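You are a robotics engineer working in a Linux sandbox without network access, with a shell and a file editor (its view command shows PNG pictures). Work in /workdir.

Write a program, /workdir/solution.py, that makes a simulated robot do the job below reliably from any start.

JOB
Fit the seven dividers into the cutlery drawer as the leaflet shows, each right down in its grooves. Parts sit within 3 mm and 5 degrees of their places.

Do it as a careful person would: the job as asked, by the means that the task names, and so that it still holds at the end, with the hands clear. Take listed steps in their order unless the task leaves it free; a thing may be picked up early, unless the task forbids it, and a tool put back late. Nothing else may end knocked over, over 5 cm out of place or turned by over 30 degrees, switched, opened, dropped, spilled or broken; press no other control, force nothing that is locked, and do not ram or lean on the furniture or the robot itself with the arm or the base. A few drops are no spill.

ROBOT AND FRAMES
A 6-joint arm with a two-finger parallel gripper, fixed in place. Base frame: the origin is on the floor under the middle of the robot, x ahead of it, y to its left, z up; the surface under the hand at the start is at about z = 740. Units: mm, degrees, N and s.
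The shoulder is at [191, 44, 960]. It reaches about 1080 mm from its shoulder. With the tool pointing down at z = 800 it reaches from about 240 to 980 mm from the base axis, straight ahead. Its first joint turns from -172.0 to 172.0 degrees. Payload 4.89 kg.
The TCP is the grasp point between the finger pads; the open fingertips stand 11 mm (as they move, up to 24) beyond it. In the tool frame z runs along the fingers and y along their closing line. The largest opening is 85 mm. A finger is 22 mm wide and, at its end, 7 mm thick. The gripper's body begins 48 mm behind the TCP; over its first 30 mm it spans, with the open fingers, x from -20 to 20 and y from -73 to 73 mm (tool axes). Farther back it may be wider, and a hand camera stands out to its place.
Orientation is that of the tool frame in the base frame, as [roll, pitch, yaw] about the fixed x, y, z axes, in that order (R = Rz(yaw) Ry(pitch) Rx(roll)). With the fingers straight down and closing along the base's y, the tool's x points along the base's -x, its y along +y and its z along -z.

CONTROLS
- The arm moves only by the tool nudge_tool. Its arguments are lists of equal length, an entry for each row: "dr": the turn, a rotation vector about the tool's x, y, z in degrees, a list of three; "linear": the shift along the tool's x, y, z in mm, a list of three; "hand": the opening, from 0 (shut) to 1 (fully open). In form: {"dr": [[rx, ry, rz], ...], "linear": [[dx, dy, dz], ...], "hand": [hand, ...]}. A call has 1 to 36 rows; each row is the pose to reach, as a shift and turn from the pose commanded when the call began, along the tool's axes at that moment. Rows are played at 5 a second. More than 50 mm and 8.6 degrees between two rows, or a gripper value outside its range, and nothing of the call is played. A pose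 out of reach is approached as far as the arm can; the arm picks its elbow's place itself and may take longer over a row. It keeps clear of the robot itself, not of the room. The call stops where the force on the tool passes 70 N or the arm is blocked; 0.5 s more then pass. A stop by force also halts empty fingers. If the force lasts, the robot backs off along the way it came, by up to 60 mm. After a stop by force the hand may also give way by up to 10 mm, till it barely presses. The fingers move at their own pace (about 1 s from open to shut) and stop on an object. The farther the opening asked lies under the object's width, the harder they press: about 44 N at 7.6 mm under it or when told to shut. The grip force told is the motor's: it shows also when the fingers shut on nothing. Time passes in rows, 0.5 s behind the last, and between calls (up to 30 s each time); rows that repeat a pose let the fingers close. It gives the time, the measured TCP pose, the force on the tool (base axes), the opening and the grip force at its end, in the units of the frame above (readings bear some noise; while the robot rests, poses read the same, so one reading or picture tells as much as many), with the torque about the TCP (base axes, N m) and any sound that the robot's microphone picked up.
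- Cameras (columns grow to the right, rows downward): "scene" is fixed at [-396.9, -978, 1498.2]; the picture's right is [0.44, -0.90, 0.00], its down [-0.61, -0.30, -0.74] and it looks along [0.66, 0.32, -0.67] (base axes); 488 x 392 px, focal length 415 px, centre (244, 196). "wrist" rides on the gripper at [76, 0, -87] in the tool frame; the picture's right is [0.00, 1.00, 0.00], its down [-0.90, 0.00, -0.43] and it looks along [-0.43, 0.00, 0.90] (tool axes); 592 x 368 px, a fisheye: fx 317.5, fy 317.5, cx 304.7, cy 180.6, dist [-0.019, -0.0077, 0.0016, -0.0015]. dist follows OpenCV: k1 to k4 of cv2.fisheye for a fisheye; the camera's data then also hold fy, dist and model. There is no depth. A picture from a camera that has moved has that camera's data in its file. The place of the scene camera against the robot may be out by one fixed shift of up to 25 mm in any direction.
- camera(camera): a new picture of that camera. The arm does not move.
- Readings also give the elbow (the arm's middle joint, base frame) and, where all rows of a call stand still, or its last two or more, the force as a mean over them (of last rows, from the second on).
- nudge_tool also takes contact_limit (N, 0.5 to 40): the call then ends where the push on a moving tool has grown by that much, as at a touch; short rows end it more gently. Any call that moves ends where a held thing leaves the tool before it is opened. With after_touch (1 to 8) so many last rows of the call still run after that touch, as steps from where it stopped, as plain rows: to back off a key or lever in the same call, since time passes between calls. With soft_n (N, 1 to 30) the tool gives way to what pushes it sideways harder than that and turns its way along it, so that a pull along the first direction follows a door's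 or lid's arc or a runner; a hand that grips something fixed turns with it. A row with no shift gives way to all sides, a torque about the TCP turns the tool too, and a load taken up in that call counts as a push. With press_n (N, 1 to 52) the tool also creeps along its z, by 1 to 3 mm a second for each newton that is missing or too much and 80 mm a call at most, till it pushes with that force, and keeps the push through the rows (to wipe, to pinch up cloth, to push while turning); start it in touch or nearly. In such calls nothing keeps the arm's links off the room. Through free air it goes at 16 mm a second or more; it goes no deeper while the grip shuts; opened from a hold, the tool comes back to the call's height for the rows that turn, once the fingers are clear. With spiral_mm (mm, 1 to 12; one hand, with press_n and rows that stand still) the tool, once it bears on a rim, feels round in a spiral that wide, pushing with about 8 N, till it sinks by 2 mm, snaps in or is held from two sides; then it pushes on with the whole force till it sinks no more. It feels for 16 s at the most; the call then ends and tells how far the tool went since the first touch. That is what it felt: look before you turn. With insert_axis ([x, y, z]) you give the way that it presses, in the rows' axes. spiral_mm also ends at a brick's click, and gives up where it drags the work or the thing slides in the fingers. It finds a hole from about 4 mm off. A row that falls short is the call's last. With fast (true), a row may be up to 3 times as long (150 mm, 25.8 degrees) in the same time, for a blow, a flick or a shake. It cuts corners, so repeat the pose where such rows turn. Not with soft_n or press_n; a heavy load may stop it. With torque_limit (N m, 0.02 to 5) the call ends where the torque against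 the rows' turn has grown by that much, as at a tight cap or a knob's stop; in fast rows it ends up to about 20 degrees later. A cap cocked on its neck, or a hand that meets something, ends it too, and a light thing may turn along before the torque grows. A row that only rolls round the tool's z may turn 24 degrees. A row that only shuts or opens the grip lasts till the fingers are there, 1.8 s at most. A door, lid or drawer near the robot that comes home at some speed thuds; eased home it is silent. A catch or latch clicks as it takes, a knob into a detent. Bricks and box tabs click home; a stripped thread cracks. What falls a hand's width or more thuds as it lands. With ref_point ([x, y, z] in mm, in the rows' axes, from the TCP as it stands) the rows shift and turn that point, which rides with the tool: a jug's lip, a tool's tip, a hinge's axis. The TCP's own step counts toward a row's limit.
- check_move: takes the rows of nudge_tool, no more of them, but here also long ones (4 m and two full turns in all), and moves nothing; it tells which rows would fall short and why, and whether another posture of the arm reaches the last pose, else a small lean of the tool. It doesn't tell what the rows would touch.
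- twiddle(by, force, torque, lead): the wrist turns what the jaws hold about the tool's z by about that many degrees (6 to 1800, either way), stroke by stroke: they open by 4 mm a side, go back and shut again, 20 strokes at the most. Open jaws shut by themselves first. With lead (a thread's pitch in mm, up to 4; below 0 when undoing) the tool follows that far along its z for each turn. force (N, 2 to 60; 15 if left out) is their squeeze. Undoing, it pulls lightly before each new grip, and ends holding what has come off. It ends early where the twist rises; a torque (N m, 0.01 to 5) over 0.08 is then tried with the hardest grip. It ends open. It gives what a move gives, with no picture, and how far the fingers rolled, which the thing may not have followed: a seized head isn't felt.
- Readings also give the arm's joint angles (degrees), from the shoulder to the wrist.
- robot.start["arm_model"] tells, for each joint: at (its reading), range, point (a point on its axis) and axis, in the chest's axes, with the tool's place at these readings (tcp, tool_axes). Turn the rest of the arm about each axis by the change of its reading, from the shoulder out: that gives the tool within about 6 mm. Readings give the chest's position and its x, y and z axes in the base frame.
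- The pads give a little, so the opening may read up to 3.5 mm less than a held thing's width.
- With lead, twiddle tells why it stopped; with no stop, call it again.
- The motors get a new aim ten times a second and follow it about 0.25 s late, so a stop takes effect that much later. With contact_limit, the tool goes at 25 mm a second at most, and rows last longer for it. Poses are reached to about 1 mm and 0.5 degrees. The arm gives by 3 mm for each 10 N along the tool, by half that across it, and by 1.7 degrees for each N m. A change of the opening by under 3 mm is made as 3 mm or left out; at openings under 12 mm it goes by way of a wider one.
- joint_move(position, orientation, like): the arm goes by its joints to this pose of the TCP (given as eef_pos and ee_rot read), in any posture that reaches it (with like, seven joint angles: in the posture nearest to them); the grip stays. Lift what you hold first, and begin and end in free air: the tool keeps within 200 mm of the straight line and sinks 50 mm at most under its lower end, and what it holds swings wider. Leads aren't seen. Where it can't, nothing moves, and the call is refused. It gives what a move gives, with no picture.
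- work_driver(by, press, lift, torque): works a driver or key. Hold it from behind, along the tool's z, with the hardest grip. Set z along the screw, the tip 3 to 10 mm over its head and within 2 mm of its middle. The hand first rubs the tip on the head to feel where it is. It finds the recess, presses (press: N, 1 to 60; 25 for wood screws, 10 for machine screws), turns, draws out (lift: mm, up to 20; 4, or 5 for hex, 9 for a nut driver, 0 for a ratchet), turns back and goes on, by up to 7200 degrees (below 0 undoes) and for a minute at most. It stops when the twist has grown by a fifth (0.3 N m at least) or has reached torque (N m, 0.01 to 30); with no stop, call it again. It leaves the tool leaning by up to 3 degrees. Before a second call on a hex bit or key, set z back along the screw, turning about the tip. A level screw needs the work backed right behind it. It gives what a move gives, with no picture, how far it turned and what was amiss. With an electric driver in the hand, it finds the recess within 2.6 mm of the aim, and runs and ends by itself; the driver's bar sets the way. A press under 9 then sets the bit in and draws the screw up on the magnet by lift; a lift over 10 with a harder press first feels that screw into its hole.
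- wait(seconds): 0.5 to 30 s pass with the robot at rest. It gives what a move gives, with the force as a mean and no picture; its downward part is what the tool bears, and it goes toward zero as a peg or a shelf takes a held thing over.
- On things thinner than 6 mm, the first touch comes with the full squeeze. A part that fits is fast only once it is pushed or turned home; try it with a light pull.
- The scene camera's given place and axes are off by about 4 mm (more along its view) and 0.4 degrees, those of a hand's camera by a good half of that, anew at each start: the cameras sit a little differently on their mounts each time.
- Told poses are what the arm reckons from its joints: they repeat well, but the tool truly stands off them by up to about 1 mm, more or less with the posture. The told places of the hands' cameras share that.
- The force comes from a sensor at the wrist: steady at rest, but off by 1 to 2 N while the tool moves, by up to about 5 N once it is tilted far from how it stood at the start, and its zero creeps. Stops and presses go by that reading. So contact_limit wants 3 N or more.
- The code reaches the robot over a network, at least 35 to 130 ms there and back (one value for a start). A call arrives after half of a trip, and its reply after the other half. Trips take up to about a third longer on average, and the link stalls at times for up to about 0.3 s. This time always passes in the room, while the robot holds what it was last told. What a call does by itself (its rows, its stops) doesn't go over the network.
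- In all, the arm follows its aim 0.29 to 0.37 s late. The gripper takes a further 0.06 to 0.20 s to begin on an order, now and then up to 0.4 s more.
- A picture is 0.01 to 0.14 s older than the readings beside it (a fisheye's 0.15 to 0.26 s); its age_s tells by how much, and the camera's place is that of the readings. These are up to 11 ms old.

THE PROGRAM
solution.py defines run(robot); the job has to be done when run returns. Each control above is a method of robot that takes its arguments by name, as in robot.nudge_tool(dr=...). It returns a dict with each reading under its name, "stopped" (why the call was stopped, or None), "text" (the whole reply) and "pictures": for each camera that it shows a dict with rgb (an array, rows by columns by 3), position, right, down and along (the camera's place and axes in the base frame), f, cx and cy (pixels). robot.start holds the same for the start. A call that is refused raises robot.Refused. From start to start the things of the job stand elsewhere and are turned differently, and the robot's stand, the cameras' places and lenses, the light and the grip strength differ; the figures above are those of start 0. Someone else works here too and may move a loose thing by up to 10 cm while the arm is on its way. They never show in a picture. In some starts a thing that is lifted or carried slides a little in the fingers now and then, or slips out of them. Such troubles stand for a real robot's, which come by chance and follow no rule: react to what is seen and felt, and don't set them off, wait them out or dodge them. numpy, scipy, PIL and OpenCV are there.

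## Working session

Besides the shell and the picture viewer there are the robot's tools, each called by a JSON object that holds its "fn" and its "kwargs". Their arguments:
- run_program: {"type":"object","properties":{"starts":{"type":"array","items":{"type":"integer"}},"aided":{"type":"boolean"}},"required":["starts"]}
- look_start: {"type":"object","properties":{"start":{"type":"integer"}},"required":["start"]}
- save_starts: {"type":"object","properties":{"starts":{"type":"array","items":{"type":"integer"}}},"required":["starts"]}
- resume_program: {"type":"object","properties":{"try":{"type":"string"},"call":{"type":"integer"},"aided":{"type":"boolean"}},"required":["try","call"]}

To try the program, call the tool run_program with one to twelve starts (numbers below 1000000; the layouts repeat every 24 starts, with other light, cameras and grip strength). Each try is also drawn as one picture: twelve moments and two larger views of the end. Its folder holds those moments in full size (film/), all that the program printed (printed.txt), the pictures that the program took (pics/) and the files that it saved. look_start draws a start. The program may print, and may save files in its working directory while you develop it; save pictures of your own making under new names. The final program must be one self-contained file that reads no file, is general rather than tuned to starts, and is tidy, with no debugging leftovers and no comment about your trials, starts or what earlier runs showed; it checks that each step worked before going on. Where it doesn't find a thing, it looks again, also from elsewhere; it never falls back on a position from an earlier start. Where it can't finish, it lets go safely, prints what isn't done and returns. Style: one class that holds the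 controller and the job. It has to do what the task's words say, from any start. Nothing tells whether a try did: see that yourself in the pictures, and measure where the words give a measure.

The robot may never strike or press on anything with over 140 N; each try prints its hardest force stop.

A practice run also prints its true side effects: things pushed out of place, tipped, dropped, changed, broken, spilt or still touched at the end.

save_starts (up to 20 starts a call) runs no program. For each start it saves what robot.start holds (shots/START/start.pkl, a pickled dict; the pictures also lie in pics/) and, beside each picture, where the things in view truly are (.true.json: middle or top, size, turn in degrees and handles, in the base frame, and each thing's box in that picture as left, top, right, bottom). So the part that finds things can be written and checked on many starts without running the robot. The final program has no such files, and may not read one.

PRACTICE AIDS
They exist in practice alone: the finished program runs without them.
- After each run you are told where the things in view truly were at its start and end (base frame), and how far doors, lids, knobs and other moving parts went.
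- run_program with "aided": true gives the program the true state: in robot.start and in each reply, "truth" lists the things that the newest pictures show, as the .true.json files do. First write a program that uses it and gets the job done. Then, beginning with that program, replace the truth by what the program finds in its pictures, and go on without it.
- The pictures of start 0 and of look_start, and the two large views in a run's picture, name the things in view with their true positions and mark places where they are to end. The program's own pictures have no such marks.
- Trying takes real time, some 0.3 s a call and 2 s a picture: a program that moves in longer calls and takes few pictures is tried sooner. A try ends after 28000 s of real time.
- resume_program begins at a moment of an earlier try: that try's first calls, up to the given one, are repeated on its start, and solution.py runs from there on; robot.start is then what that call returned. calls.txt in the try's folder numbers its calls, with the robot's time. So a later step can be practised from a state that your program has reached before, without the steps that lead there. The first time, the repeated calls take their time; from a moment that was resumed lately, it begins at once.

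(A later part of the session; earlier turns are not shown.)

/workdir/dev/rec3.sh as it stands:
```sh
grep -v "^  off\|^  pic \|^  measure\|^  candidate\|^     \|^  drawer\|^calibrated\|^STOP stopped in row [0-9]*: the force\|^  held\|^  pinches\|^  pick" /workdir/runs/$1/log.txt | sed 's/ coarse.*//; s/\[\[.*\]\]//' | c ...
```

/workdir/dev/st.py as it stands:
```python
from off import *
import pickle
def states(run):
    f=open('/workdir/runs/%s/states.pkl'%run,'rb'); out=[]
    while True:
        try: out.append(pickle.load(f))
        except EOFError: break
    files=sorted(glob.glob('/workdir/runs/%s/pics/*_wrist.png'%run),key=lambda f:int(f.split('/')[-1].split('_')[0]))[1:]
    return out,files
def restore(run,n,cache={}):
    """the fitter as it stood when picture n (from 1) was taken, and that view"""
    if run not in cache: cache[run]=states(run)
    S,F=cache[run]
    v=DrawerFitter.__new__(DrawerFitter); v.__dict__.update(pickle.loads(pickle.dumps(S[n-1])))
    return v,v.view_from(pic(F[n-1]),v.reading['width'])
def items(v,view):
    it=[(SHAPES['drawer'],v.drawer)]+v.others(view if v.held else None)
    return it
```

```bash
cd /workdir && python3 dev/rec4.py 032 | cut -c1-600
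```

```text
start12:
  long IN
  long drop9/21 R(232,4,55) @102/10 d14G46 set @90/0 d14G46 set @0/-0 IN
  cross drop11/22 insfail IN R(71,6,66) @179/-1 R(70,6,66) @1/0
  final
start19:
  long IN
  long drop11/22 R(144,-21,80) @-0/-0 IN
  cross drop4/20 R(346,-40,13) @-91/5 d7G46 set @90/-0 d13G46 set @-0/0 IN
  short drop8/20 IN
  short drop11/20 R(-149,69,42) @-88/-51 d-16 d-17 d-21 R(-149,69,42) @-88/-53 d-17 d-17 d-13 R(-148,69,42) @90/-51 d-16 d-15 d-12
  final
start23:
  long IN
  long drop11/21 R(153,14,80) @0/-0 IN
  cross drop9/23 R(365,-31,2) @-94/1 d7G46 set @90/0 d14G46 set @0/-0 IN
  short drop6/17 R(-299,9,13) @90/-0 d7G69 set @-90/0 d14G46 set @-0/-0 R(-204,-110,120) @-0/0 R(-211,-117,119) @-0/0
  final
start5:
  long insfail IN
  long drop9/20 R(213,-26,60) @105/10 d10G46 set @90/0 d14G46 left setfail R(-206,-68,102) @90/0 d14G46 set @1/-0 IN
  cross drop4/20 IN
  short drop9/15 R(-153,65,38) @-90/43 d-5 d-5 d-1 slide(30,-0)>(-29.2,-0.1,-2.1) @-90/45 d1 d0 d-4 slide(30,0)>(-29.3,0.7,-1.2) @-90/47 d3G46 set @-90/-0 d14G46 set @90/-0 d14G46 set R(-210,-69,97) @-90/0 d14G46 set @-90/0 d14G46 set @-0/-0 insfail IN R(-129,68,65) @1/34 d10G6 set @1/-0
  final
```

```bash
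cd /workdir
for r in 12 23 5 19; do echo == $r; awk '/^  pic /{p=$2;next}{print p": "$0}' runs/032_start$r/log.txt | grep -v ":   off\|candidate\|calibrated\|:      \|drawer\|pinch\|the force\|slide" | awk '/DROP/{n++} n>='$( [ $r = 12 ] && echo 2 || ([ $r = 19 ] && echo 4 || echo 3) ) | grep -v "measure short \[0.[6-9]\|measure long" | sed 's/ coarse.*//' | cut -c1-170 | head -$( [ $r = 5 ] && echo 0 || ([ $r = 19 ] && echo 6 || echo 26) ); done
```

```text
== 12
66: DROP at 11 of 22
66: AGAIN
79:   measure cross [0.61]
79:   measure short [0.57]
79:   measure short [0.56]
79:   measure short [0.56]
81:   check [0.33 0.45] [-0.6 -0.7 32.5 -0.6 -0.6 34.2]
82:   measure cross [0.87]
82:   pick cross [11.7 -0.9  0.   0.   0.  -0. ] grip 70.0 [662. -84. 789. 180.  -0. 130.]
83:   held 0.62 0.44 [-1.6  -0.31 -0.    0.    0.    0.  ] 6.0
84:   held 0.74 0.89 [-0.58  0.32  9.44  0.    1.9   0.  ] 6.0
85:   held 0.35 0.89 [-0.02 -0.29  0.01 -0.    0.03  0.  ] 6.0
85: INSERT FAILED
86:   held 0.51 0.89 [-0.01 -0.57 -0.01  0.    0.07 -0.  ] 6.0
87:   held 0.69 0.56 [ 1.e-02  6.e-01 -2.e+01 -0.e+00 -3.e-02  0.e+00] 6.0
87:   seated 11.9 [-0.5  2.5  8. ] [-0.8 -0.9 -0. ]
89:   check [0.46 0.5 ] [-0.7 -1.6 -0.2 -0.7 -1.3  0.7]
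89: AGAIN
104:   check [0.5  0.52] [ 0.5 -0.2 35.4  0.4 -0.6 33.9]
104: RECOVER cross 0.39 [ 320. -600.  806.] [71.  6. 66.]
110:   located cross 0.5 [[0.75, 0.55], [0.75, 0.54], [0.69, 0.79], [0.69, 0.77]] [ 224.2 -534.7  774.9] [178.7  -0.8  44.6]
110: AGAIN
123:   measure short [0.58]
125:   check [0.51 0.45] [-0.2  1.2  8.9 -0.2  1.   9.1]
125: RECOVER cross 0.44 [ 321. -600.  806.] [70.  6. 66.]
131:   located cross 0.5 [[0.77, 0.64], [0.77, 0.64], [0.7, 0.65], [0.7, 0.68]] [ 223.7 -536.1  776.4] [   1.1    0.2 -135. ]
== 23
97: DROP at 6 of 17
97: AGAIN
112:   check [0.07 0.76] [-1.3  0.3  3.  -1.4  0.3  4.2]
112: RECOVER short 0.61 [ 469. -313.  753.] [-299.    9.   13.]
118:   located short 0.78 [[0.92, 0.85], [0.92, 0.85], [0.92, 0.85], [0.92, 0.85]] [ 465.2 -315.8  742.6] [ 89.8  -0.4 -63.7]
118:   set down True [-0.4  0.9  0.1  0.2  0.3  0.2] 69.1
124:   located short 0.85 [[0.88, 0.79], [0.88, 0.79], [0.88, 0.79], [0.88, 0.79]] [ 350.9 -324.4  838. ] [-90.    0.4 -42. ]
124:   set down True [ 0.3  0.9 -0.3 -0.2  0.  -0. ] 45.6
130:   located short 0.52 [[0.93, 0.84], [0.93, 0.84], [0.93, 0.84], [0.93, 0.84]] [ 315.7 -293.4  857.8] [-3.000e-01 -1.000e-01  1.377e+02]
131:   measure short [0.52]
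131:   pick short [-3.2 -5.5 -0.   0.  -0.  -0.5] grip 0.0 [389. -49. 878. 180.  -0. 138.]
131: AGAIN
146:   check [0.06 0.53] [-0.9  0.2  0.3 -0.9  0.3  0.9]
146: RECOVER short 0.63 [ 316. -304.  860.] [-204. -110.  120.]
152:   located short 0.51 [[0.9, 0.86], [0.9, 0.85], [0.9, 0.85], [0.9, 0.86]] [ 315.7 -293.4  857.6] [ -0.4   0.3 137.8]
153:   measure short [0.4]
153:   pick short [-2.6 -5.1 -0.   0.  -0.   0.5] grip 0.0 [389. -49. 878. 180.   0. 138.]
153: AGAIN
168:   check [0.1  0.53] [-0.7  0.  -1.1 -0.7  0.  -0.7]
168: RECOVER short 0.57 [ 315. -294.  859.] [-211. -117.  119.]
174:   located short 0.53 [[0.89, 0.84], [0.89, 0.84], [0.89, 0.84], [0.89, 0.84]] [ 315.7 -293.3  857.7] [ -0.4   0.3 137.7]
175:   measure short [0.45]
175:   pick short [-10.6  -5.7  -0.   -0.    0.   -0.1] grip 0.0 [389. -49. 878. 180.   0. 138.]
175: AGAIN
190:   check [0.12 0.22] [-0.3  0.2 -0.1 -0.3  0.2 -0. ]
190: ===== final check 1244.6
== 5
== 19
122: DROP at 11 of 20
122: AGAIN
137:   check [0.22 0.59] [-1.   0.  15.7 -1.   0.2 16.6]
137: RECOVER short 0.62 [ 692. -226.  782.] [-149.   69.   42.]
143:   located short 0.67 [[0.74, 0.69], [0.74, 0.69], [0.74, 0.68], [0.74, 0.69]] [ 690.9 -225.6  779.5] [-88.  -51.1 -93.3]
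143: AGAIN
```

```bash
cd /workdir/dev && cat > t34.py <<'E'
from st import *
ims=[]
for a in sys.argv[1:]:
    run,ks=a.split(':')
    for k in ks.split(','): ims.append(restore(run,int(k))[1].lens['rgb'][:,:,::-1])
ims=[cv2.resize(i,None,fx=.72,fy=.72,interpolation=cv2.INTER_AREA) for i in ims]
while len(ims)%3: ims.append(ims[0]*0)
cv2.imwrite('/tmp/a.png',np.vstack([np.hstack(ims[i:i+3]) for i in range(0,len(ims),3)]))
E
python3 t34.py 032_start23:131 032_start12:82,84,87,106 032_start19:139,141,142 032_start12:108
```

```text
(no output)
```

View /tmp/a.png

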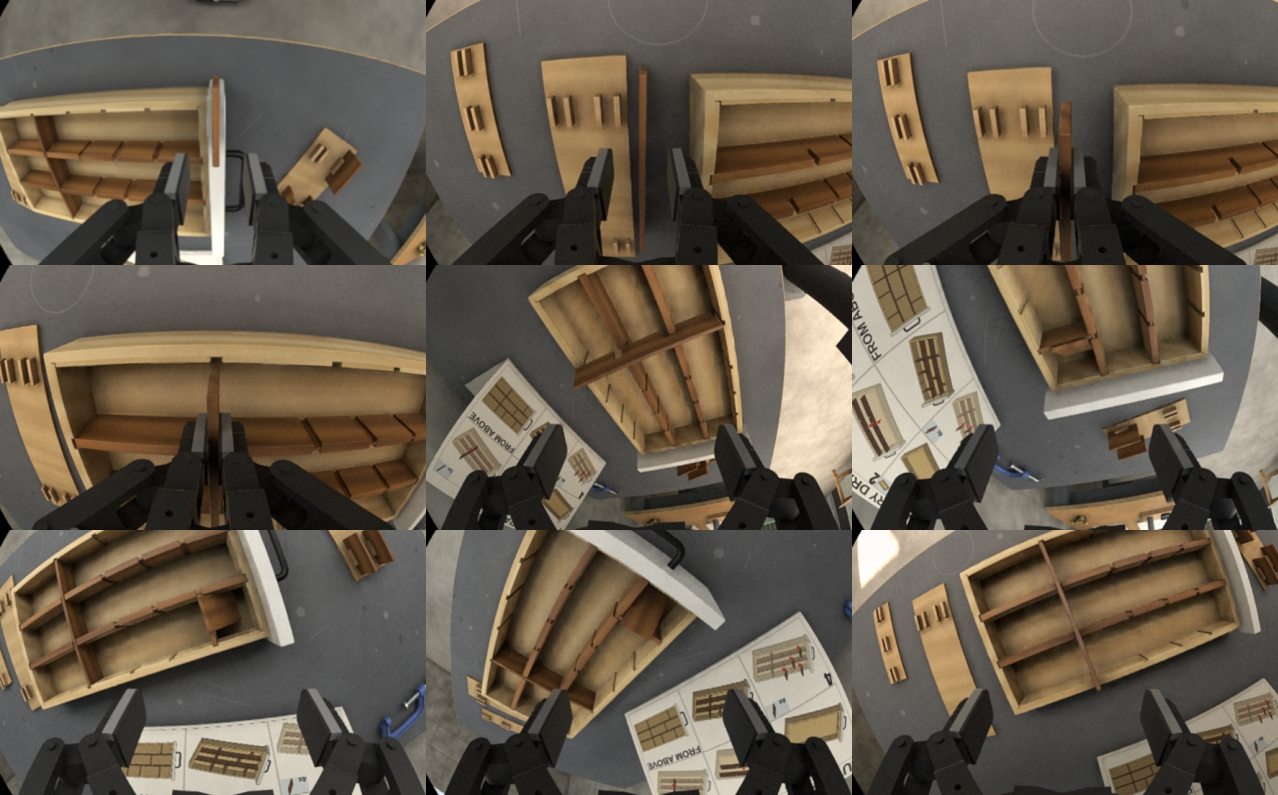

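```bash
cd /workdir && wc -l src/*.py && cat src/build.sh
```

```text
  325 src/a_head.py
   73 src/b_motion.py
  173 src/c_vision.py
  520 src/d_job.py
 1091 total
cd /workdir && cat src/a_head.py src/b_motion.py src/c_vision.py src/d_job.py > solution.py && python3 -c "import solution"
```

```bash
cd /workdir && cat src/a_head.py src/b_motion.py
```

```text
"""Fits the seven dividers into the cutlery drawer, in the order and at the places that the leaflet shows.

Things are found by colour in pictures of the hand camera and then measured by fitting the edges of box models.
Above the drawer one picture gives both the grooves and the held divider; the last millimetre is felt by force.
Poses are 4 x 4 matrices in the base frame; units are mm, degrees and N.
"""
from itertools import product
from types import SimpleNamespace

import cv2
import numpy as np
from numpy.linalg import inv, norm
from scipy.ndimage import map_coordinates
from scipy.spatial.transform import Rotation

# The drawer's frame lies on the table under the middle of its inside, with x away from the handle.
# A divider's frame lies in the middle of its lower edge, with x along it.
TABLE, FLOOR, RIM, PANEL, RACK, HEIGHT = 740.0, 12.0, 60.0, 95.0, 6.0, 46.0
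LANE, SHORT_SLOTS, CROSS_SLOT = 36.67, (-130.0, -70.0, -10.0), 70.0
CARCASS = np.array([((-202, 202), (-117, 117), (0, FLOOR)), ((-220, -202), (-128, 128), (0, PANEL))]
                   + [((-202, 202), y, (FLOOR, RIM)) for y in ((-117, -108.5), (108.5, 117))]
                   + [(x, (-108.5, 108.5), (FLOOR, RIM)) for x in ((-202, -193.5), (193.5, 202))])

# The leaflet's steps: kind, x, y and turn in the drawer's frame.
LEAFLET = [("long", 0, LANE, 0), ("long", 0, -LANE, 0), ("cross", CROSS_SLOT, 0, 90),
           ("short", -130, 73.6, 90), ("short", -10, 73.6, 90), ("short", -70, 0, 90), ("short", -130, -73.6, 90)]

# The ways round that look different, and where along each divider the fingers have room, the best first.
WAYS = {"drawer": (0, 180), "long": (0, 180), "cross": (0,), "short": (0,)}
GRIP_POINTS = {"long": (10, 10, 25, -30, 40, -45, 95, -95), "cross": (70, -70, 80, -80), "short": (0,)}

ARM_BASE = np.array([60.0, 0.0, 960.0])
OPEN, AJAR, SHUT = 1.0, 0.38, 0.0
ATTEMPTS = 7
GRIP_HEIGHT, CARRY_HEIGHT, SURVEY_HEIGHT = HEIGHT - 3, 925.0, 1090.0

# How far a fit may expect each of a pose's six axes to be off.
AXES = ("x", "y", "z", "roll", "pitch", "yaw")
FIXED = (1e-6,) * 6
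ON_TABLE = (5, 5, 1e-6, 1e-6, 1e-6, 3)
STANDING = (5, 5, 0.2, 1e-6, 1e-6, 3)
GRIPPED = (3, 1, 0.5, 0.02, 0.2, 0.02)
IN_HAND = (0.3, 0.5, 0.5, 0.02, 0.4, 0.02)
IN_DRAWER = (1.5, 0.7, 4, 0.7, 1.5, 0.5)
FALLEN = (5, 5, 5, 8, 8, 8)
MOUNT = (3, 3, 3, 0.4, 0.4, 0.4)


def frame(x=0.0, y=0.0, z=0.0, roll=0.0, pitch=0.0, yaw=0.0):
    pose = np.eye(4)
    pose[:3, :3] = Rotation.from_euler("xyz", [roll, pitch, yaw], degrees=True).as_matrix()
    pose[:3, 3] = x, y, z
    return pose


def twist(step, pivot=(0, 0, 0)):
    """The pose for a shift and a rotation vector about a point."""
    pose = np.eye(4)
    pose[:3, :3] = Rotation.from_rotvec(step[3:], degrees=True).as_matrix()
    pose[:3, 3] = step[:3] + pivot - pose[:3, :3] @ pivot
    return pose


def untwist(pose):
    return np.r_[pose[:3, 3], Rotation.from_matrix(pose[:3, :3]).as_rotvec(degrees=True)]


def span(half, count):
    return np.linspace(-half, half, count)


def apply(pose, points):
    return np.asarray(points) @ pose[:3, :3].T + pose[:3, 3]


def heading(vector):
    return np.degrees(np.arctan2(vector[1], vector[0]))


def wrap(angle):
    return (angle + 180) % 360 - 180


def angles(pose):
    return Rotation.from_matrix(pose[:3, :3]).as_euler("xyz", degrees=True)


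def polar(pose):
    """A tool pose as distance and bearing from the arm's first axis, height, roll, pitch and yaw."""
    offset = pose[:3, 3] - ARM_BASE
    roll, pitch, yaw = angles(pose)
    return np.array([norm(offset[:2]), heading(offset), pose[2, 3], roll % 360, pitch, yaw])


def unpolar(radius, bearing, z, roll, pitch, yaw):
    x, y = ARM_BASE[:2] + radius * np.array([np.cos(np.radians(bearing)), np.sin(np.radians(bearing))])
    return frame(x, y, z, roll, pitch, yaw)


def posture(pose):
    """For a tool pose: the arm's stretch, how far its elbow keeps from the mast beside it, its last joint,
    and how much the tool points back along the arm."""
    wrist = pose[:3, 3] - 242 * pose[:3, 2] - ARM_BASE
    first = heading(wrist) - np.degrees(np.arcsin(min(1, 133.6 / norm(wrist[:2]))))
    out, side, _ = frame(yaw=first)[:3, :3].T
    link = np.cross(pose[:3, 2], side)
    link /= norm(link)
    ahead, up = (wrist - 100 * link) @ out, (wrist - 100 * link)[2]
    stretch = np.hypot(ahead, up)
    bend = np.arccos(np.clip((425 ** 2 + stretch ** 2 - 392 ** 2) / (2 * 425 * stretch), -1, 1))
    lean = 90 - np.degrees(np.arctan2(up, ahead) + bend)
    last = heading([-link @ pose[:3, 0], link @ pose[:3, 1]])
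    return stretch, first + 106 + 0.6 * max(0, lean - 30), last, -out @ pose[:3, 2]


def reachable(pose):
    stretch, room, last, _ = posture(pose)
    return 250 < stretch < 808 and room > 0 and abs(last) < 168


def within_reach(pose):
    """The pose itself, or a near one that the arm reaches."""
    for _ in range(80):
        if reachable(pose):
            break
        stretch, room, last, _ = posture(pose)
        pose = unpolar(*polar(pose) + [10 * (int(stretch <= 250) - int(stretch >= 808)), int(room <= 0), 0, 0, 0,
                                       3 * np.sign(last) * (abs(last) >= 168)])
    return pose


def path(start, goal, step, turn=7.2):
    """Tool poses up to a goal, round the arm's base and the way round that the last joint allows."""
    change = polar(goal) - polar(start)
    twisting = change[1] - posture(goal)[2] + posture(start)[2]
    change[5] = twisting + wrap(change[5] - twisting)
    way = np.hypot(norm(change[[0, 2]]), np.radians(change[1]) * max(polar(goal)[0], polar(start)[0]))
    count = int(max(way / step, norm(change[3:]) / turn)) + 1
    return [unpolar(*polar(start) + change * (k + 1) / count) for k in range(count)]


def raised(pose, rise):
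    return frame(z=rise) @ pose


def at_height(pose, z):
    return raised(pose, z - pose[2, 3])


def between(half, slots, width):
    """The stretches of -half..half that the slots leave standing."""
    cuts = [-half] + [slot + side * width / 2 for slot in slots for side in (-1, 1)] + [half]
    return list(zip(cuts[::2], cuts[1::2]))


def solid(boxes, length, thickness):
    """A union of boxes, each given by its three ranges, with points sampled along its outer edges."""
    boxes = np.sort(np.array(boxes, float), axis=2)
    points, runs, outward = [], [], []
    for box, axis, sides in product(boxes, range(3), product((0, 1), repeat=2)):
        across = [k for k in range(3) if k != axis]
        count = int(max(np.ptp(box[axis]) / 4, np.clip(np.ptp(box[axis]) * 0.8, 3, 6)))
        edge, out = np.zeros((count, 3)), np.zeros((2, 3))
        edge[:, axis] = np.linspace(*box[axis], count + 2)[1:-1]
        edge[:, across] = box[across, sides]
        out[[0, 1], across] = 2 * np.array(sides) - 1
        beside = edge[:, None, None] + 0.1 * (np.array([[1, 1], [1, -1], [-1, 1]]) @ out)[:, None]
        edge = edge[~((beside > boxes[..., 0]) & (beside < boxes[..., 1])).all(3).any((1, 2))]
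        points += list(edge)
        runs += [np.eye(3)[axis]] * len(edge)
        outward += [out.sum(0)] * len(edge)
    points, outward = np.array(points), np.array(outward)
    # Edges are rounded, so they show a little inside the box.
    return SimpleNamespace(boxes=boxes, points=points - 0.2 * outward, skin=points + 0.1 * outward,
                           runs=np.array(runs), length=length, thickness=thickness)


def drawer_shape():
    boxes = list(CARCASS)
    for side in (-1, 1):
        boxes += [(x, (105 * side, 108.5 * side), (FLOOR, RIM))
                  for x in between(193.5, SHORT_SLOTS + (CROSS_SLOT,), 7.2)]
        boxes += [((190 * side, 193.5 * side), y, (FLOOR, RIM)) for y in between(105, (-LANE, LANE), 11.2)]
    return solid(boxes, 404, 234)


def long_shape():
    web = [((x - 3.6, x + 3.6), (-2, 2), (0, HEIGHT)) for x in SHORT_SLOTS]
    under_notch = [((CROSS_SLOT - 3.6, CROSS_SLOT + 3.6), (-5, 5), (0, HEIGHT / 2))]
    full = [(x, (-5, 5), (0, HEIGHT)) for x in between(192.5, SHORT_SLOTS + (CROSS_SLOT,), 7.2)]
    return solid(web + under_notch + full, 385, 10)


def cross_shape():
    legs = [(x, (-3, 3), (0, HEIGHT / 2)) for x in between(107, (-LANE, LANE), 11.2)]
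    return solid(legs + [((-107, 107), (-3, 3), (HEIGHT / 2, HEIGHT))], 214, 6)


SHAPES = {"drawer": drawer_shape(), "long": long_shape(), "cross": cross_shape(),
          "short": solid([((-34.4, 34.4), (-3, 3), (0, HEIGHT))], 68.8, 6)}
STEPS = [(kind, frame(x, y, FLOOR, yaw=turn)) for kind, x, y, turn in LEAFLET]
HANDLE = solid([((-254, -220), (-60, 60), (53, 67))], 34, 120)
HAND_CAMERA = np.array([((20, 100), (-25, 25), (-130, -70))])


def fingertip(width):
    """How far the fingertips stand beyond the TCP at an opening."""
    return 25.5 - 12 * (width / 85) ** 2


def gripper_boxes(width):
    """Boxes round the fingers and their links, in the tool's frame."""
    half, tip = width / 2, fingertip(width)
    boxes = []
    for side in (-1, 1):
        boxes += [((-13, 13), (side * (half - 0.5), side * (half + 10)), (tip - 42, tip)),
                  ((-17, 17), (side * (half + 1), side * (half + 19)), (tip - 60, tip - 20)),
                  ((-22, 22), (side * (half * 0.6 + 1), side * 76), (-60, tip - 46))]
    return np.sort(np.array(boxes, float), axis=2)


def hidden(points, eye, boxes):
    """Which of the points have one of the boxes between them and the eye."""
    way = (eye - points)[:, None, :, None]
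    cuts = (boxes - points[:, None, :, None]) / np.where(abs(way) < 1e-9, 1e-9, way)
    enter, leave = cuts.min(3).max(2), cuts.max(3).min(2)
    return ((leave > enter) & (leave > 0) & (enter < 1)).any(1)


def camera_pose(picture):
    pose = frame(*picture["position"])
    pose[:3, :3] = Rotation.from_matrix(np.c_[picture["right"], picture["down"], picture["along"]]).as_matrix()
    return pose


def project(lens, points):
    """Pixels of points given in the fisheye camera's frame."""
    radius = np.hypot(points[..., 0], points[..., 1]) + 1e-9
    angle = np.arctan2(radius, points[..., 2])
    bent = angle * np.polyval(list(lens["dist"])[::-1] + [1], np.minimum(angle, 1.3) ** 2)
    return points[..., :2] * (bent / radius)[..., None] * [lens["f"], lens["fy"]] + [lens["cx"], lens["cy"]]


def sample(image, pixels):
    return cv2.remap(image, pixels.astype(np.float32), None, cv2.INTER_LINEAR)


def edge_votes(image):
    """Eight pictures, one under the other, of how well an edge shows across each of eight directions."""
    column, row = np.meshgrid(*[np.arange(-4, 5)] * 2)
    votes = []
    for angle in np.arange(8) * np.pi / 8:
        across, along = np.cos(angle) * column + np.sin(angle) * row, np.cos(angle) * row - np.sin(angle) * column
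        kernel = across * np.exp(-across ** 2 / 1.6 - along ** 2 / 6)
        change = (cv2.filter2D(image, -1, kernel / (kernel * across).sum()) ** 2).sum(2)
        vote = change / (change + 7 ** 2)
        votes.append(vote - cv2.blur(vote, (13, 13)))
    return np.vstack(votes)


def nearest_edges(image, pixels, normals, reach):
    """Offset and strength of the clearest change of colour near each point, along its normal."""
    offsets = np.arange(-np.ceil(reach) - 2.25, np.ceil(reach) + 2.3, 0.5)
    line = pixels[:, None] + offsets[:, None] * normals[:, None]
    along = (normals[:, ::-1] * [1, -1])[:, None]
    colours = sum(cv2.remap(image, (line + k * along).astype(np.float32), None, cv2.INTER_CUBIC,
                            borderMode=cv2.BORDER_REPLICATE) for k in (-1, 0, 1)) / 3
    strength, offsets = norm(colours[:, 3:] - colours[:, :-3], axis=2), offsets[1:-4] + 0.75
    before, here, after = strength[:, :-2], strength[:, 1:-1], strength[:, 2:]
    peaks = here * ((here > before) & (here >= after))
    pick = np.arange(len(peaks)), np.argmax(peaks * np.exp(-(offsets / reach) ** 2), axis=1)
    fraction = 0.5 * (before - after)[pick] / np.minimum((before - 2 * here + after)[pick], -1e-6)
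    return offsets[pick[1]] + 0.5 * np.clip(fraction, -1, 1), peaks[pick]


def best_bars(plan, cell, length, width, gap, count):
    """Column, row, turn and score of the rectangles that a plan fills best while it is empty round them."""
    size = len(plan)
    middle = (size - 1) / 2
    best, turns = np.full(plan.shape, -1.0, np.float32), np.zeros(plan.shape)

    def means(image, size, shifts):
        blurred = cv2.blur(image, tuple(max(1, 2 * round(side / cell / 2 - 0.5) + 1) for side in size))
        return [np.roll(blurred, np.round(np.array(shift) / cell).astype(int), (1, 0)) for shift in shifts]

    for turn in np.arange(0, 180, 2.0):
        rotation = cv2.getRotationMatrix2D((middle, middle), turn, 1)
        turned = cv2.warpAffine(plan, rotation, (size, size))
        pieces = means(turned, (23, width), [(x, 0) for x in span(length / 2 - 12, round(length / 23))])
        sides = means(turned, (length, 6), [(0, y) for y in span(width / 2 + gap, 2)])
        ends = means(turned, (gap, width), [(x, 0) for x in span(length / 2 + 0.8 * gap, 2)])
        score = (np.min(pieces, 0) + np.mean(pieces, 0)) / 2 - 0.25 * sum(sides) - 0.6 * np.max(ends, 0)
        score = cv2.warpAffine(score, rotation, (size, size), flags=cv2.INTER_LINEAR | cv2.WARP_INVERSE_MAP)
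        turns[score > best] = turn
        best = np.maximum(best, score)
    found = []
    for _ in range(count):
        row, column = np.unravel_index(np.argmax(best), best.shape)
        found.append((column, row, turns[row, column], best[row, column]))
        extent = (1.2 * length / cell, (width + 50) / cell)
        corners = cv2.boxPoints(((float(column), float(row)), extent, turns[row, column]))
        cv2.fillPoly(best, [corners.round().astype(np.int32)], -1)
    return found


def best_plate(fill, cell, shape):
    """Pose and score of the divider that a grid of cells fills best while it is empty round its edges."""
    half, random = shape.length / 2, np.random.default_rng(0)
    along = span(half - 4, int(half / 9) + 2)
    inside = list(product(along, span(shape.thickness / 2 - 1, 2), span(HEIGHT / 2 - 4, 3)))
    ring = [(x, 0, z) for x, z in [*product(along, span(HEIGHT / 2 + 7, 2)), *product(span(half + 7, 2), span(15, 3))]]
    weights = np.r_[np.ones(len(inside)) / len(inside), -0.5 * np.ones(len(ring)) / len(ring)]
    chance = fill.ravel().astype(float) ** 3 + 1e-12
    middles = np.unravel_index(random.choice(fill.size, 8000, p=chance / chance.sum()), fill.shape)
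    tries = np.c_[cell * np.transpose(middles), random.uniform(-1, 1, (8000, 3)) * [90, 2500 / half, 180]]
    for spread in np.geomspace(12, 0.4, 30):
        turns = Rotation.from_euler("xyz", tries[:, 3:], degrees=True).as_matrix()
        points = turns @ np.transpose(inside + ring) + tries[:, :3, None]
        scores = map_coordinates(fill, points.transpose(1, 0, 2) / cell, order=1) @ weights
        best = tries[np.argsort(-scores)[:100]]
        steps = random.normal(size=(1500, 6)) * spread * [1, 1, 1, 2, 70 / half, 70 / half]
        tries = np.r_[best, np.repeat(best, 15, 0) + steps * (random.random((1500, 6)) < 0.5)]
    return frame(*best[0]), scores.max()


class DrawerFitter:
    """Holds the controller and the job."""

    def __init__(self, robot):
        self.robot = robot
        self.reading = robot.start
        self.aim = self.tool()
        self.hand = OPEN
        self.told_mount = inv(self.aim) @ camera_pose(robot.start["pictures"]["wrist"])
        self.mount_error = np.eye(4)
        self.cast = None
        self.wood = None
        self.drawer = None
        self.loose = []
        self.seated = []
        self.held = None
        self.released_at = None
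        self.surveys = 0
        self.slides = 0
        self.views = []

    # Moving

    def tool(self):
        return frame(*self.reading["eef_pos"], *self.reading["ee_rot"])

    def force(self):
        return np.array(self.reading.get("mean force", self.reading["ft_force"]))

    def play(self, poses, **options):
        """Runs the tool through the poses. Returns whether it came to the last one."""
        for first in range(0, len(poses), 20):
            rows = np.round([untwist(inv(self.aim) @ pose) for pose in poses[first:first + 20]], 1)
            try:
                self.reading = self.robot.nudge_tool(dr=rows[:, 3:].tolist(), linear=rows[:, :3].tolist(),
                                                     hand=[self.hand] * len(rows), **options)
            except self.robot.Refused as refusal:
                print("A move was refused:", refusal)
                return False
            self.aim = self.aim @ twist(rows[-1])
            if self.reading["stopped"] or "out of reach" in self.reading["text"]:
                LOG("STOP", self.reading["stopped"], self.reading["text"][-420:].replace("\n", " | "))  # DEV
                self.aim = self.tool()
                return False
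        return True

    def take_bearings(self):
        """At rest in free air the tool stands within half a step of its aim; any more is an error in the aim kept."""
        off = untwist(frame(*-self.aim[:3, 3]) @ self.tool() @ inv(self.aim) @ frame(*self.aim[:3, 3]))
        half_steps = np.array([0.7, 0.7, 0.7, 0.32, 0.32, 0.32])
        LOG("  off", np.round(off, 2))  # DEV
        self.aim = twist(off - np.clip(off, -half_steps, half_steps), self.aim[:3, 3]) @ self.aim

    def move(self, *goals, step=45, rest=3, **options):
        """Goes to each goal in turn."""
        poses, start = [], self.aim
        for goal in goals:
            poses += path(start, goal, step)
            start = goal
        if len(poses) % 20 + rest > 20:
            return self.play(poses, **options) and self.play([start] * rest)
        return self.play(poses + [start] * rest, **options)

    def travel(self, goal):
        """Rises, goes across above everything low, and comes down on the goal."""
        height = max(goal[2, 3], self.aim[2, 3], CARRY_HEIGHT)
        start, end = (within_reach(at_height(pose, height)) for pose in (self.aim, goal))
        return self.move(start, *map(within_reach, path(start, end, 85, 22)), goal)

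    def grip(self, opening):
        self.hand = opening
        self.play([self.aim] * 5)
```

```bash
cd /workdir && cat src/c_vision.py
```

```text
    # Seeing

    def look(self):
        self.take_bearings()
        reply = self.robot.camera(camera="wrist")
        DUMP(self, reply)  # DEV
        return self.view_from(reply["pictures"]["wrist"], self.reading["width"])

    def view_from(self, picture, width):
        told = camera_pose(picture)
        image = picture["rgb"].astype(np.float32)
        logs = np.log(cv2.GaussianBlur(image, (0, 0), 0.7) + 3)
        image *= 200 / np.percentile(image, 90)
        image = 28 * np.sqrt(image + 30)
        return SimpleNamespace(lens=picture, told=told, tool=told @ inv(self.told_mount), fingers=gripper_boxes(width),
                               image=image, votes=edge_votes(image), tint=logs[..., :2] - logs[..., 1:])

    def look_at(self, point, distance, spin, pitch):
        """A view of a point, with the camera turned by spin from the robot's side of the hand."""
        turned = frame(roll=180, yaw=heading(point - ARM_BASE) + 180 + spin) @ frame(pitch=pitch)
        ahead = apply(turned @ self.told_mount, [0, -0.2 * distance, distance])
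        self.travel(within_reach(frame(*point - ahead) @ turned))
        return self.look()

    def colour(self, view, kind):
        """How much each pixel looks like that kind of thing, and whether it is clear of the fingers."""
        red, yellow = np.moveaxis(view.tint, 2, 0)
        colour = (yellow - self.cast[1] - 0.1) / 0.1 if kind == "drawer" else (red - self.wood - 0.08) / 0.07
        clear = np.ones(red.shape, np.float32)
        for box in view.fingers:
            outline = project(view.lens, apply(inv(self.told_mount @ self.mount_error), list(product(*box))))
            cv2.fillConvexPoly(clear, cv2.convexHull(outline.astype(np.int32)), 0)
        return np.clip(colour, 0, 1).astype(np.float32), clear

    def plan(self, views, kind, middle, cell, heights):
        """A map from above of where, within reach, the views agree on a kind's colour at all these heights."""
        steps = np.arange(-660.0, 661, cell)
        ground = np.dstack(np.broadcast_arrays(middle[0] + steps, middle[1] + steps[:, None], TABLE))
        total = weights = 0
        for view in views:
            camera = view.told @ self.mount_error
            colour, clear = self.colour(view, kind)
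            pixels = [project(view.lens, apply(inv(camera), ground + [0, 0, z])) for z in heights]
            sight = camera[:3, 3] - ground
            steep = (sight[..., 2] / norm(sight, axis=2)) ** (6 if kind == "drawer" else 2)
            weight = steep * np.min([sample(clear, p) for p in pixels], 0)
            total = total + weight * np.mean([sample(colour, p) for p in pixels], 0)
            weights = weights + weight
        near = abs(norm((ground - ARM_BASE)[..., :2], axis=2) - 710) < 420
        return SimpleNamespace(fill=(near * total / (weights + 1e-3)).astype(np.float32), ground=ground, cell=cell)

    def edges(self, view, shape, pose, others):
        """A shape's visible edge points, with their pixels, their normals there and how far each moves with it."""
        camera = view.told @ self.mount_error
        relative = inv(camera) @ pose
        points = apply(relative, shape.points)
        pixels = project(view.lens, points)
        run = project(view.lens, points + 0.1 * shape.runs @ relative[:3, :3].T) - pixels
        rows, columns = view.image.shape[:2]
        seen = (pixels > 4).all(1) & (pixels < [columns - 5, rows - 5]).all(1)
        seen &= norm(run, axis=1) * norm(points, axis=1) > 0.025 * view.lens["f"]
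        for boxes, where in [(shape.boxes, pose), (view.fingers, view.tool)] + [(s.boxes, p) for s, p in others]:
            seen[seen] = ~hidden(apply(inv(where) @ pose, shape.skin[seen]), apply(inv(where), camera[:3, 3]), boxes)
        points, pixels, run = points[seen], pixels[seen], run[seen]
        normals = run[:, ::-1] * [-1, 1] / norm(run, axis=1)[:, None]
        slope = np.stack([((project(view.lens, points + 0.01 * axis) - pixels) * normals).sum(1) / 0.01
                          for axis in np.eye(3)], 1)
        own = slope @ relative[:3, :3]
        return SimpleNamespace(view=view, relative=relative, points=shape.points[seen], pixels=pixels, normals=normals,
                               own=own, mount=-np.c_[slope, np.radians(np.cross(points, slope))],
                               flank=abs(own[:, 1]) > abs(own[:, 0]))

    def search(self, views, shape, pose, others, pivot=(0, 0, 0), flanks=0.5, doubt=0.0, **steps):
        """The pose that most edges vote for, on a grid of steps along the named axes of this one.

        Flanks have the given part of the say, and ends and grooves the rest. Each axis that moves costs doubt.
        """
        grid = np.array(list(product(*(np.atleast_1d(steps.get(axis, 0)) for axis in AXES))), float)
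        turns = Rotation.from_rotvec(grid[:, 3:], degrees=True).as_matrix()
        shifts = grid[:, :3] + pivot - turns @ pivot
        sightings = [self.edges(view, shape, pose, others) for view in views]
        totals = np.bincount(np.concatenate([seen.flank for seen in sightings]), minlength=2)
        scores = -doubt * np.tanh(abs(grid) / 2).sum(1)
        for seen in sightings:
            weights = (np.array([1 - flanks, flanks]) / (totals + 1))[seen.flank.astype(int)]
            every = np.maximum(1, totals // 250)[seen.flank.astype(int)]
            use = (np.arange(len(weights)) % every == 0) & (weights > 0)
            band = np.round(np.arctan2(*seen.normals[use].T[::-1]) * 8 / np.pi) % 8 * len(seen.view.image)
            for part in np.array_split(np.arange(len(grid)), len(grid) // 1000 + 1) if use.any() else ():
                points = seen.points[use] @ turns[part].transpose(0, 2, 1) + shifts[part, None]
                pixels = project(seen.view.lens, apply(seen.relative, points).astype(np.float32))
                pixels[..., 1] = np.clip(pixels[..., 1], 0, len(seen.view.image) - 1) + band
                scores[part] += sample(seen.view.votes, pixels) @ (weights * every)[use]
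        return pose @ twist(grid[np.argmax(scores)], pivot)

    def fit(self, views, shape, pose, others, spread, pivot=(0, 0, 0), mount=FIXED, reaches=(3, 2, 1.5, 1.5)):
        """Draws a shape's edges onto the pictures'. Returns the pose and the shares found of flanks and of ends."""
        spread = np.r_[spread, mount]
        moved = np.zeros(12)
        for reach in reaches:
            rows = [np.column_stack([*nearest_edges(seen.view.image, seen.pixels, seen.normals, reach), seen.flank,
                                     seen.own, np.radians(np.cross(seen.points - pivot, seen.own)), seen.mount])
                    for seen in (self.edges(view, shape, pose, others) for view in views) if len(seen.points)]
            if not rows:
                return pose, np.zeros(2)
            rows = np.vstack(rows)
            offset, strength, flank, moves = rows[:, 0], rows[:, 1], rows[:, 2] > 0, rows[:, 3:]
            if shape.thickness < 20 and len(views) == 1:
                moves[np.ix_(flank, [0, 2, 4])] = 0
            step = np.zeros(12)
            for _ in range(5):
                miss = offset - moves @ step
                weight = np.clip((strength - 4) / 30, 0, 1) / (1 + (3 * miss / reach) ** 2) ** 2
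                step = np.linalg.solve(moves.T @ (moves * weight[:, None]) + np.diag(spread ** -2.0),
                                       moves.T @ (weight * offset) - moved / spread ** 2)
            moved += step
            pose = pose @ twist(step[:6], pivot)
            self.mount_error = self.mount_error @ twist(step[6:])
        found = (abs(miss) < 0.9) & (strength > 8)
        return pose, np.array([found[group].sum() / (group.sum() + 1) for group in (flank, ~flank)])

    def measure(self, views, kind, pose, others, shift, swing, ways=(0,)):
        """Fits a thing that stands within shift and swing of a pose, trying each of the ways round."""
        shape, fits = SHAPES[kind], []
        for way in ways:
            start = pose @ frame(yaw=way)
            along, across, turn = span(1.4 * shift, 25), span(shift, 21), span(swing, 13)
            if kind == "drawer" or len(views) > 1:
                start = self.search(views, shape, start, others, x=along, y=across, yaw=turn)
            else:
                start = self.search(views, shape, start, others, flanks=1, y=span(shift, 41), yaw=turn)
                start = self.search(views, shape, start, others, flanks=0, x=span(2 * shift, 81))
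            found, shares = self.fit(views, shape, start, others, STANDING)
            fits.append((found, shares.mean()))
        LOG("  measure", kind, np.round([f[1] for f in fits], 2))  # DEV
        return max(fits, key=lambda fit: fit[1])

    def candidates(self, views, plan, kind, count, taken):
        """Up to count things of a kind that stand on a plan, apart from those already taken."""
        shape, fill, found = SHAPES[kind], plan.fill.copy(), []
        for other, pose in taken:
            offsets = abs(apply(inv(pose), plan.ground)[..., :2])
            fill[(offsets < [other.length / 2 + 20, other.thickness / 2 + 20]).all(2)] = 0
        for column, row, turn, score in best_bars(fill, plan.cell, shape.length, shape.thickness, 16, count):
            if score > 0.25 + 17 / shape.length:
                guess = frame(*plan.ground[row, column] + [0, 0, 0 if kind == "drawer" else RACK], yaw=turn)
                pose, share = self.measure(views, kind, guess, taken, 10, 1 + 600 / shape.length, WAYS[kind])
                LOG("  candidate", kind, round(score, 2), np.round(pose[:2, 3]), round(heading(pose[:, 0])))  # DEV
                if kind == "drawer" or share > 0.55:
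                    found.append(pose)
        return found

    def stray(self, views, kind, middle, radius, cell):
        """The middle, in any attitude, of a divider whose colour no known one explains, and how well it matches."""
        corner = apply(inv(self.drawer), middle) * [1, 1, 0] - [radius, radius, cell]
        size = np.array([2 * radius, 2 * radius, PANEL + HEIGHT + 4 * cell]) // cell
        points = (np.moveaxis(np.indices(size.astype(int)), 0, 3) * cell + corner).astype(np.float32)
        total = weights = 0
        for view in views:
            relative = inv(view.told @ self.mount_error) @ self.drawer
            colour, clear = self.colour(view, "divider")
            for shape, pose in self.standing():
                outline = project(view.lens, apply(relative @ inv(self.drawer) @ pose, shape.skin))
                cv2.fillConvexPoly(clear, cv2.convexHull(outline.astype(np.int32)), 0)
            pixels = project(view.lens, apply(relative, points)).reshape(len(points), -1, 2)
            weight = sample(cv2.erode(clear, np.ones((5, 5))), pixels).reshape(points.shape[:3])
            near = (abs(points) < [350, 250, PANEL]).all(3) & (weight > 0)
            weight[near] *= ~hidden(points[near], inv(relative)[:3, 3], CARCASS)
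            total = total + weight * sample(colour, pixels).reshape(weight.shape)
            weights = weights + weight
        pose, score = best_plate((total / (weights + 0.4)) ** 2, cell, SHAPES[kind])
        return self.drawer @ frame(*corner) @ pose, score
```

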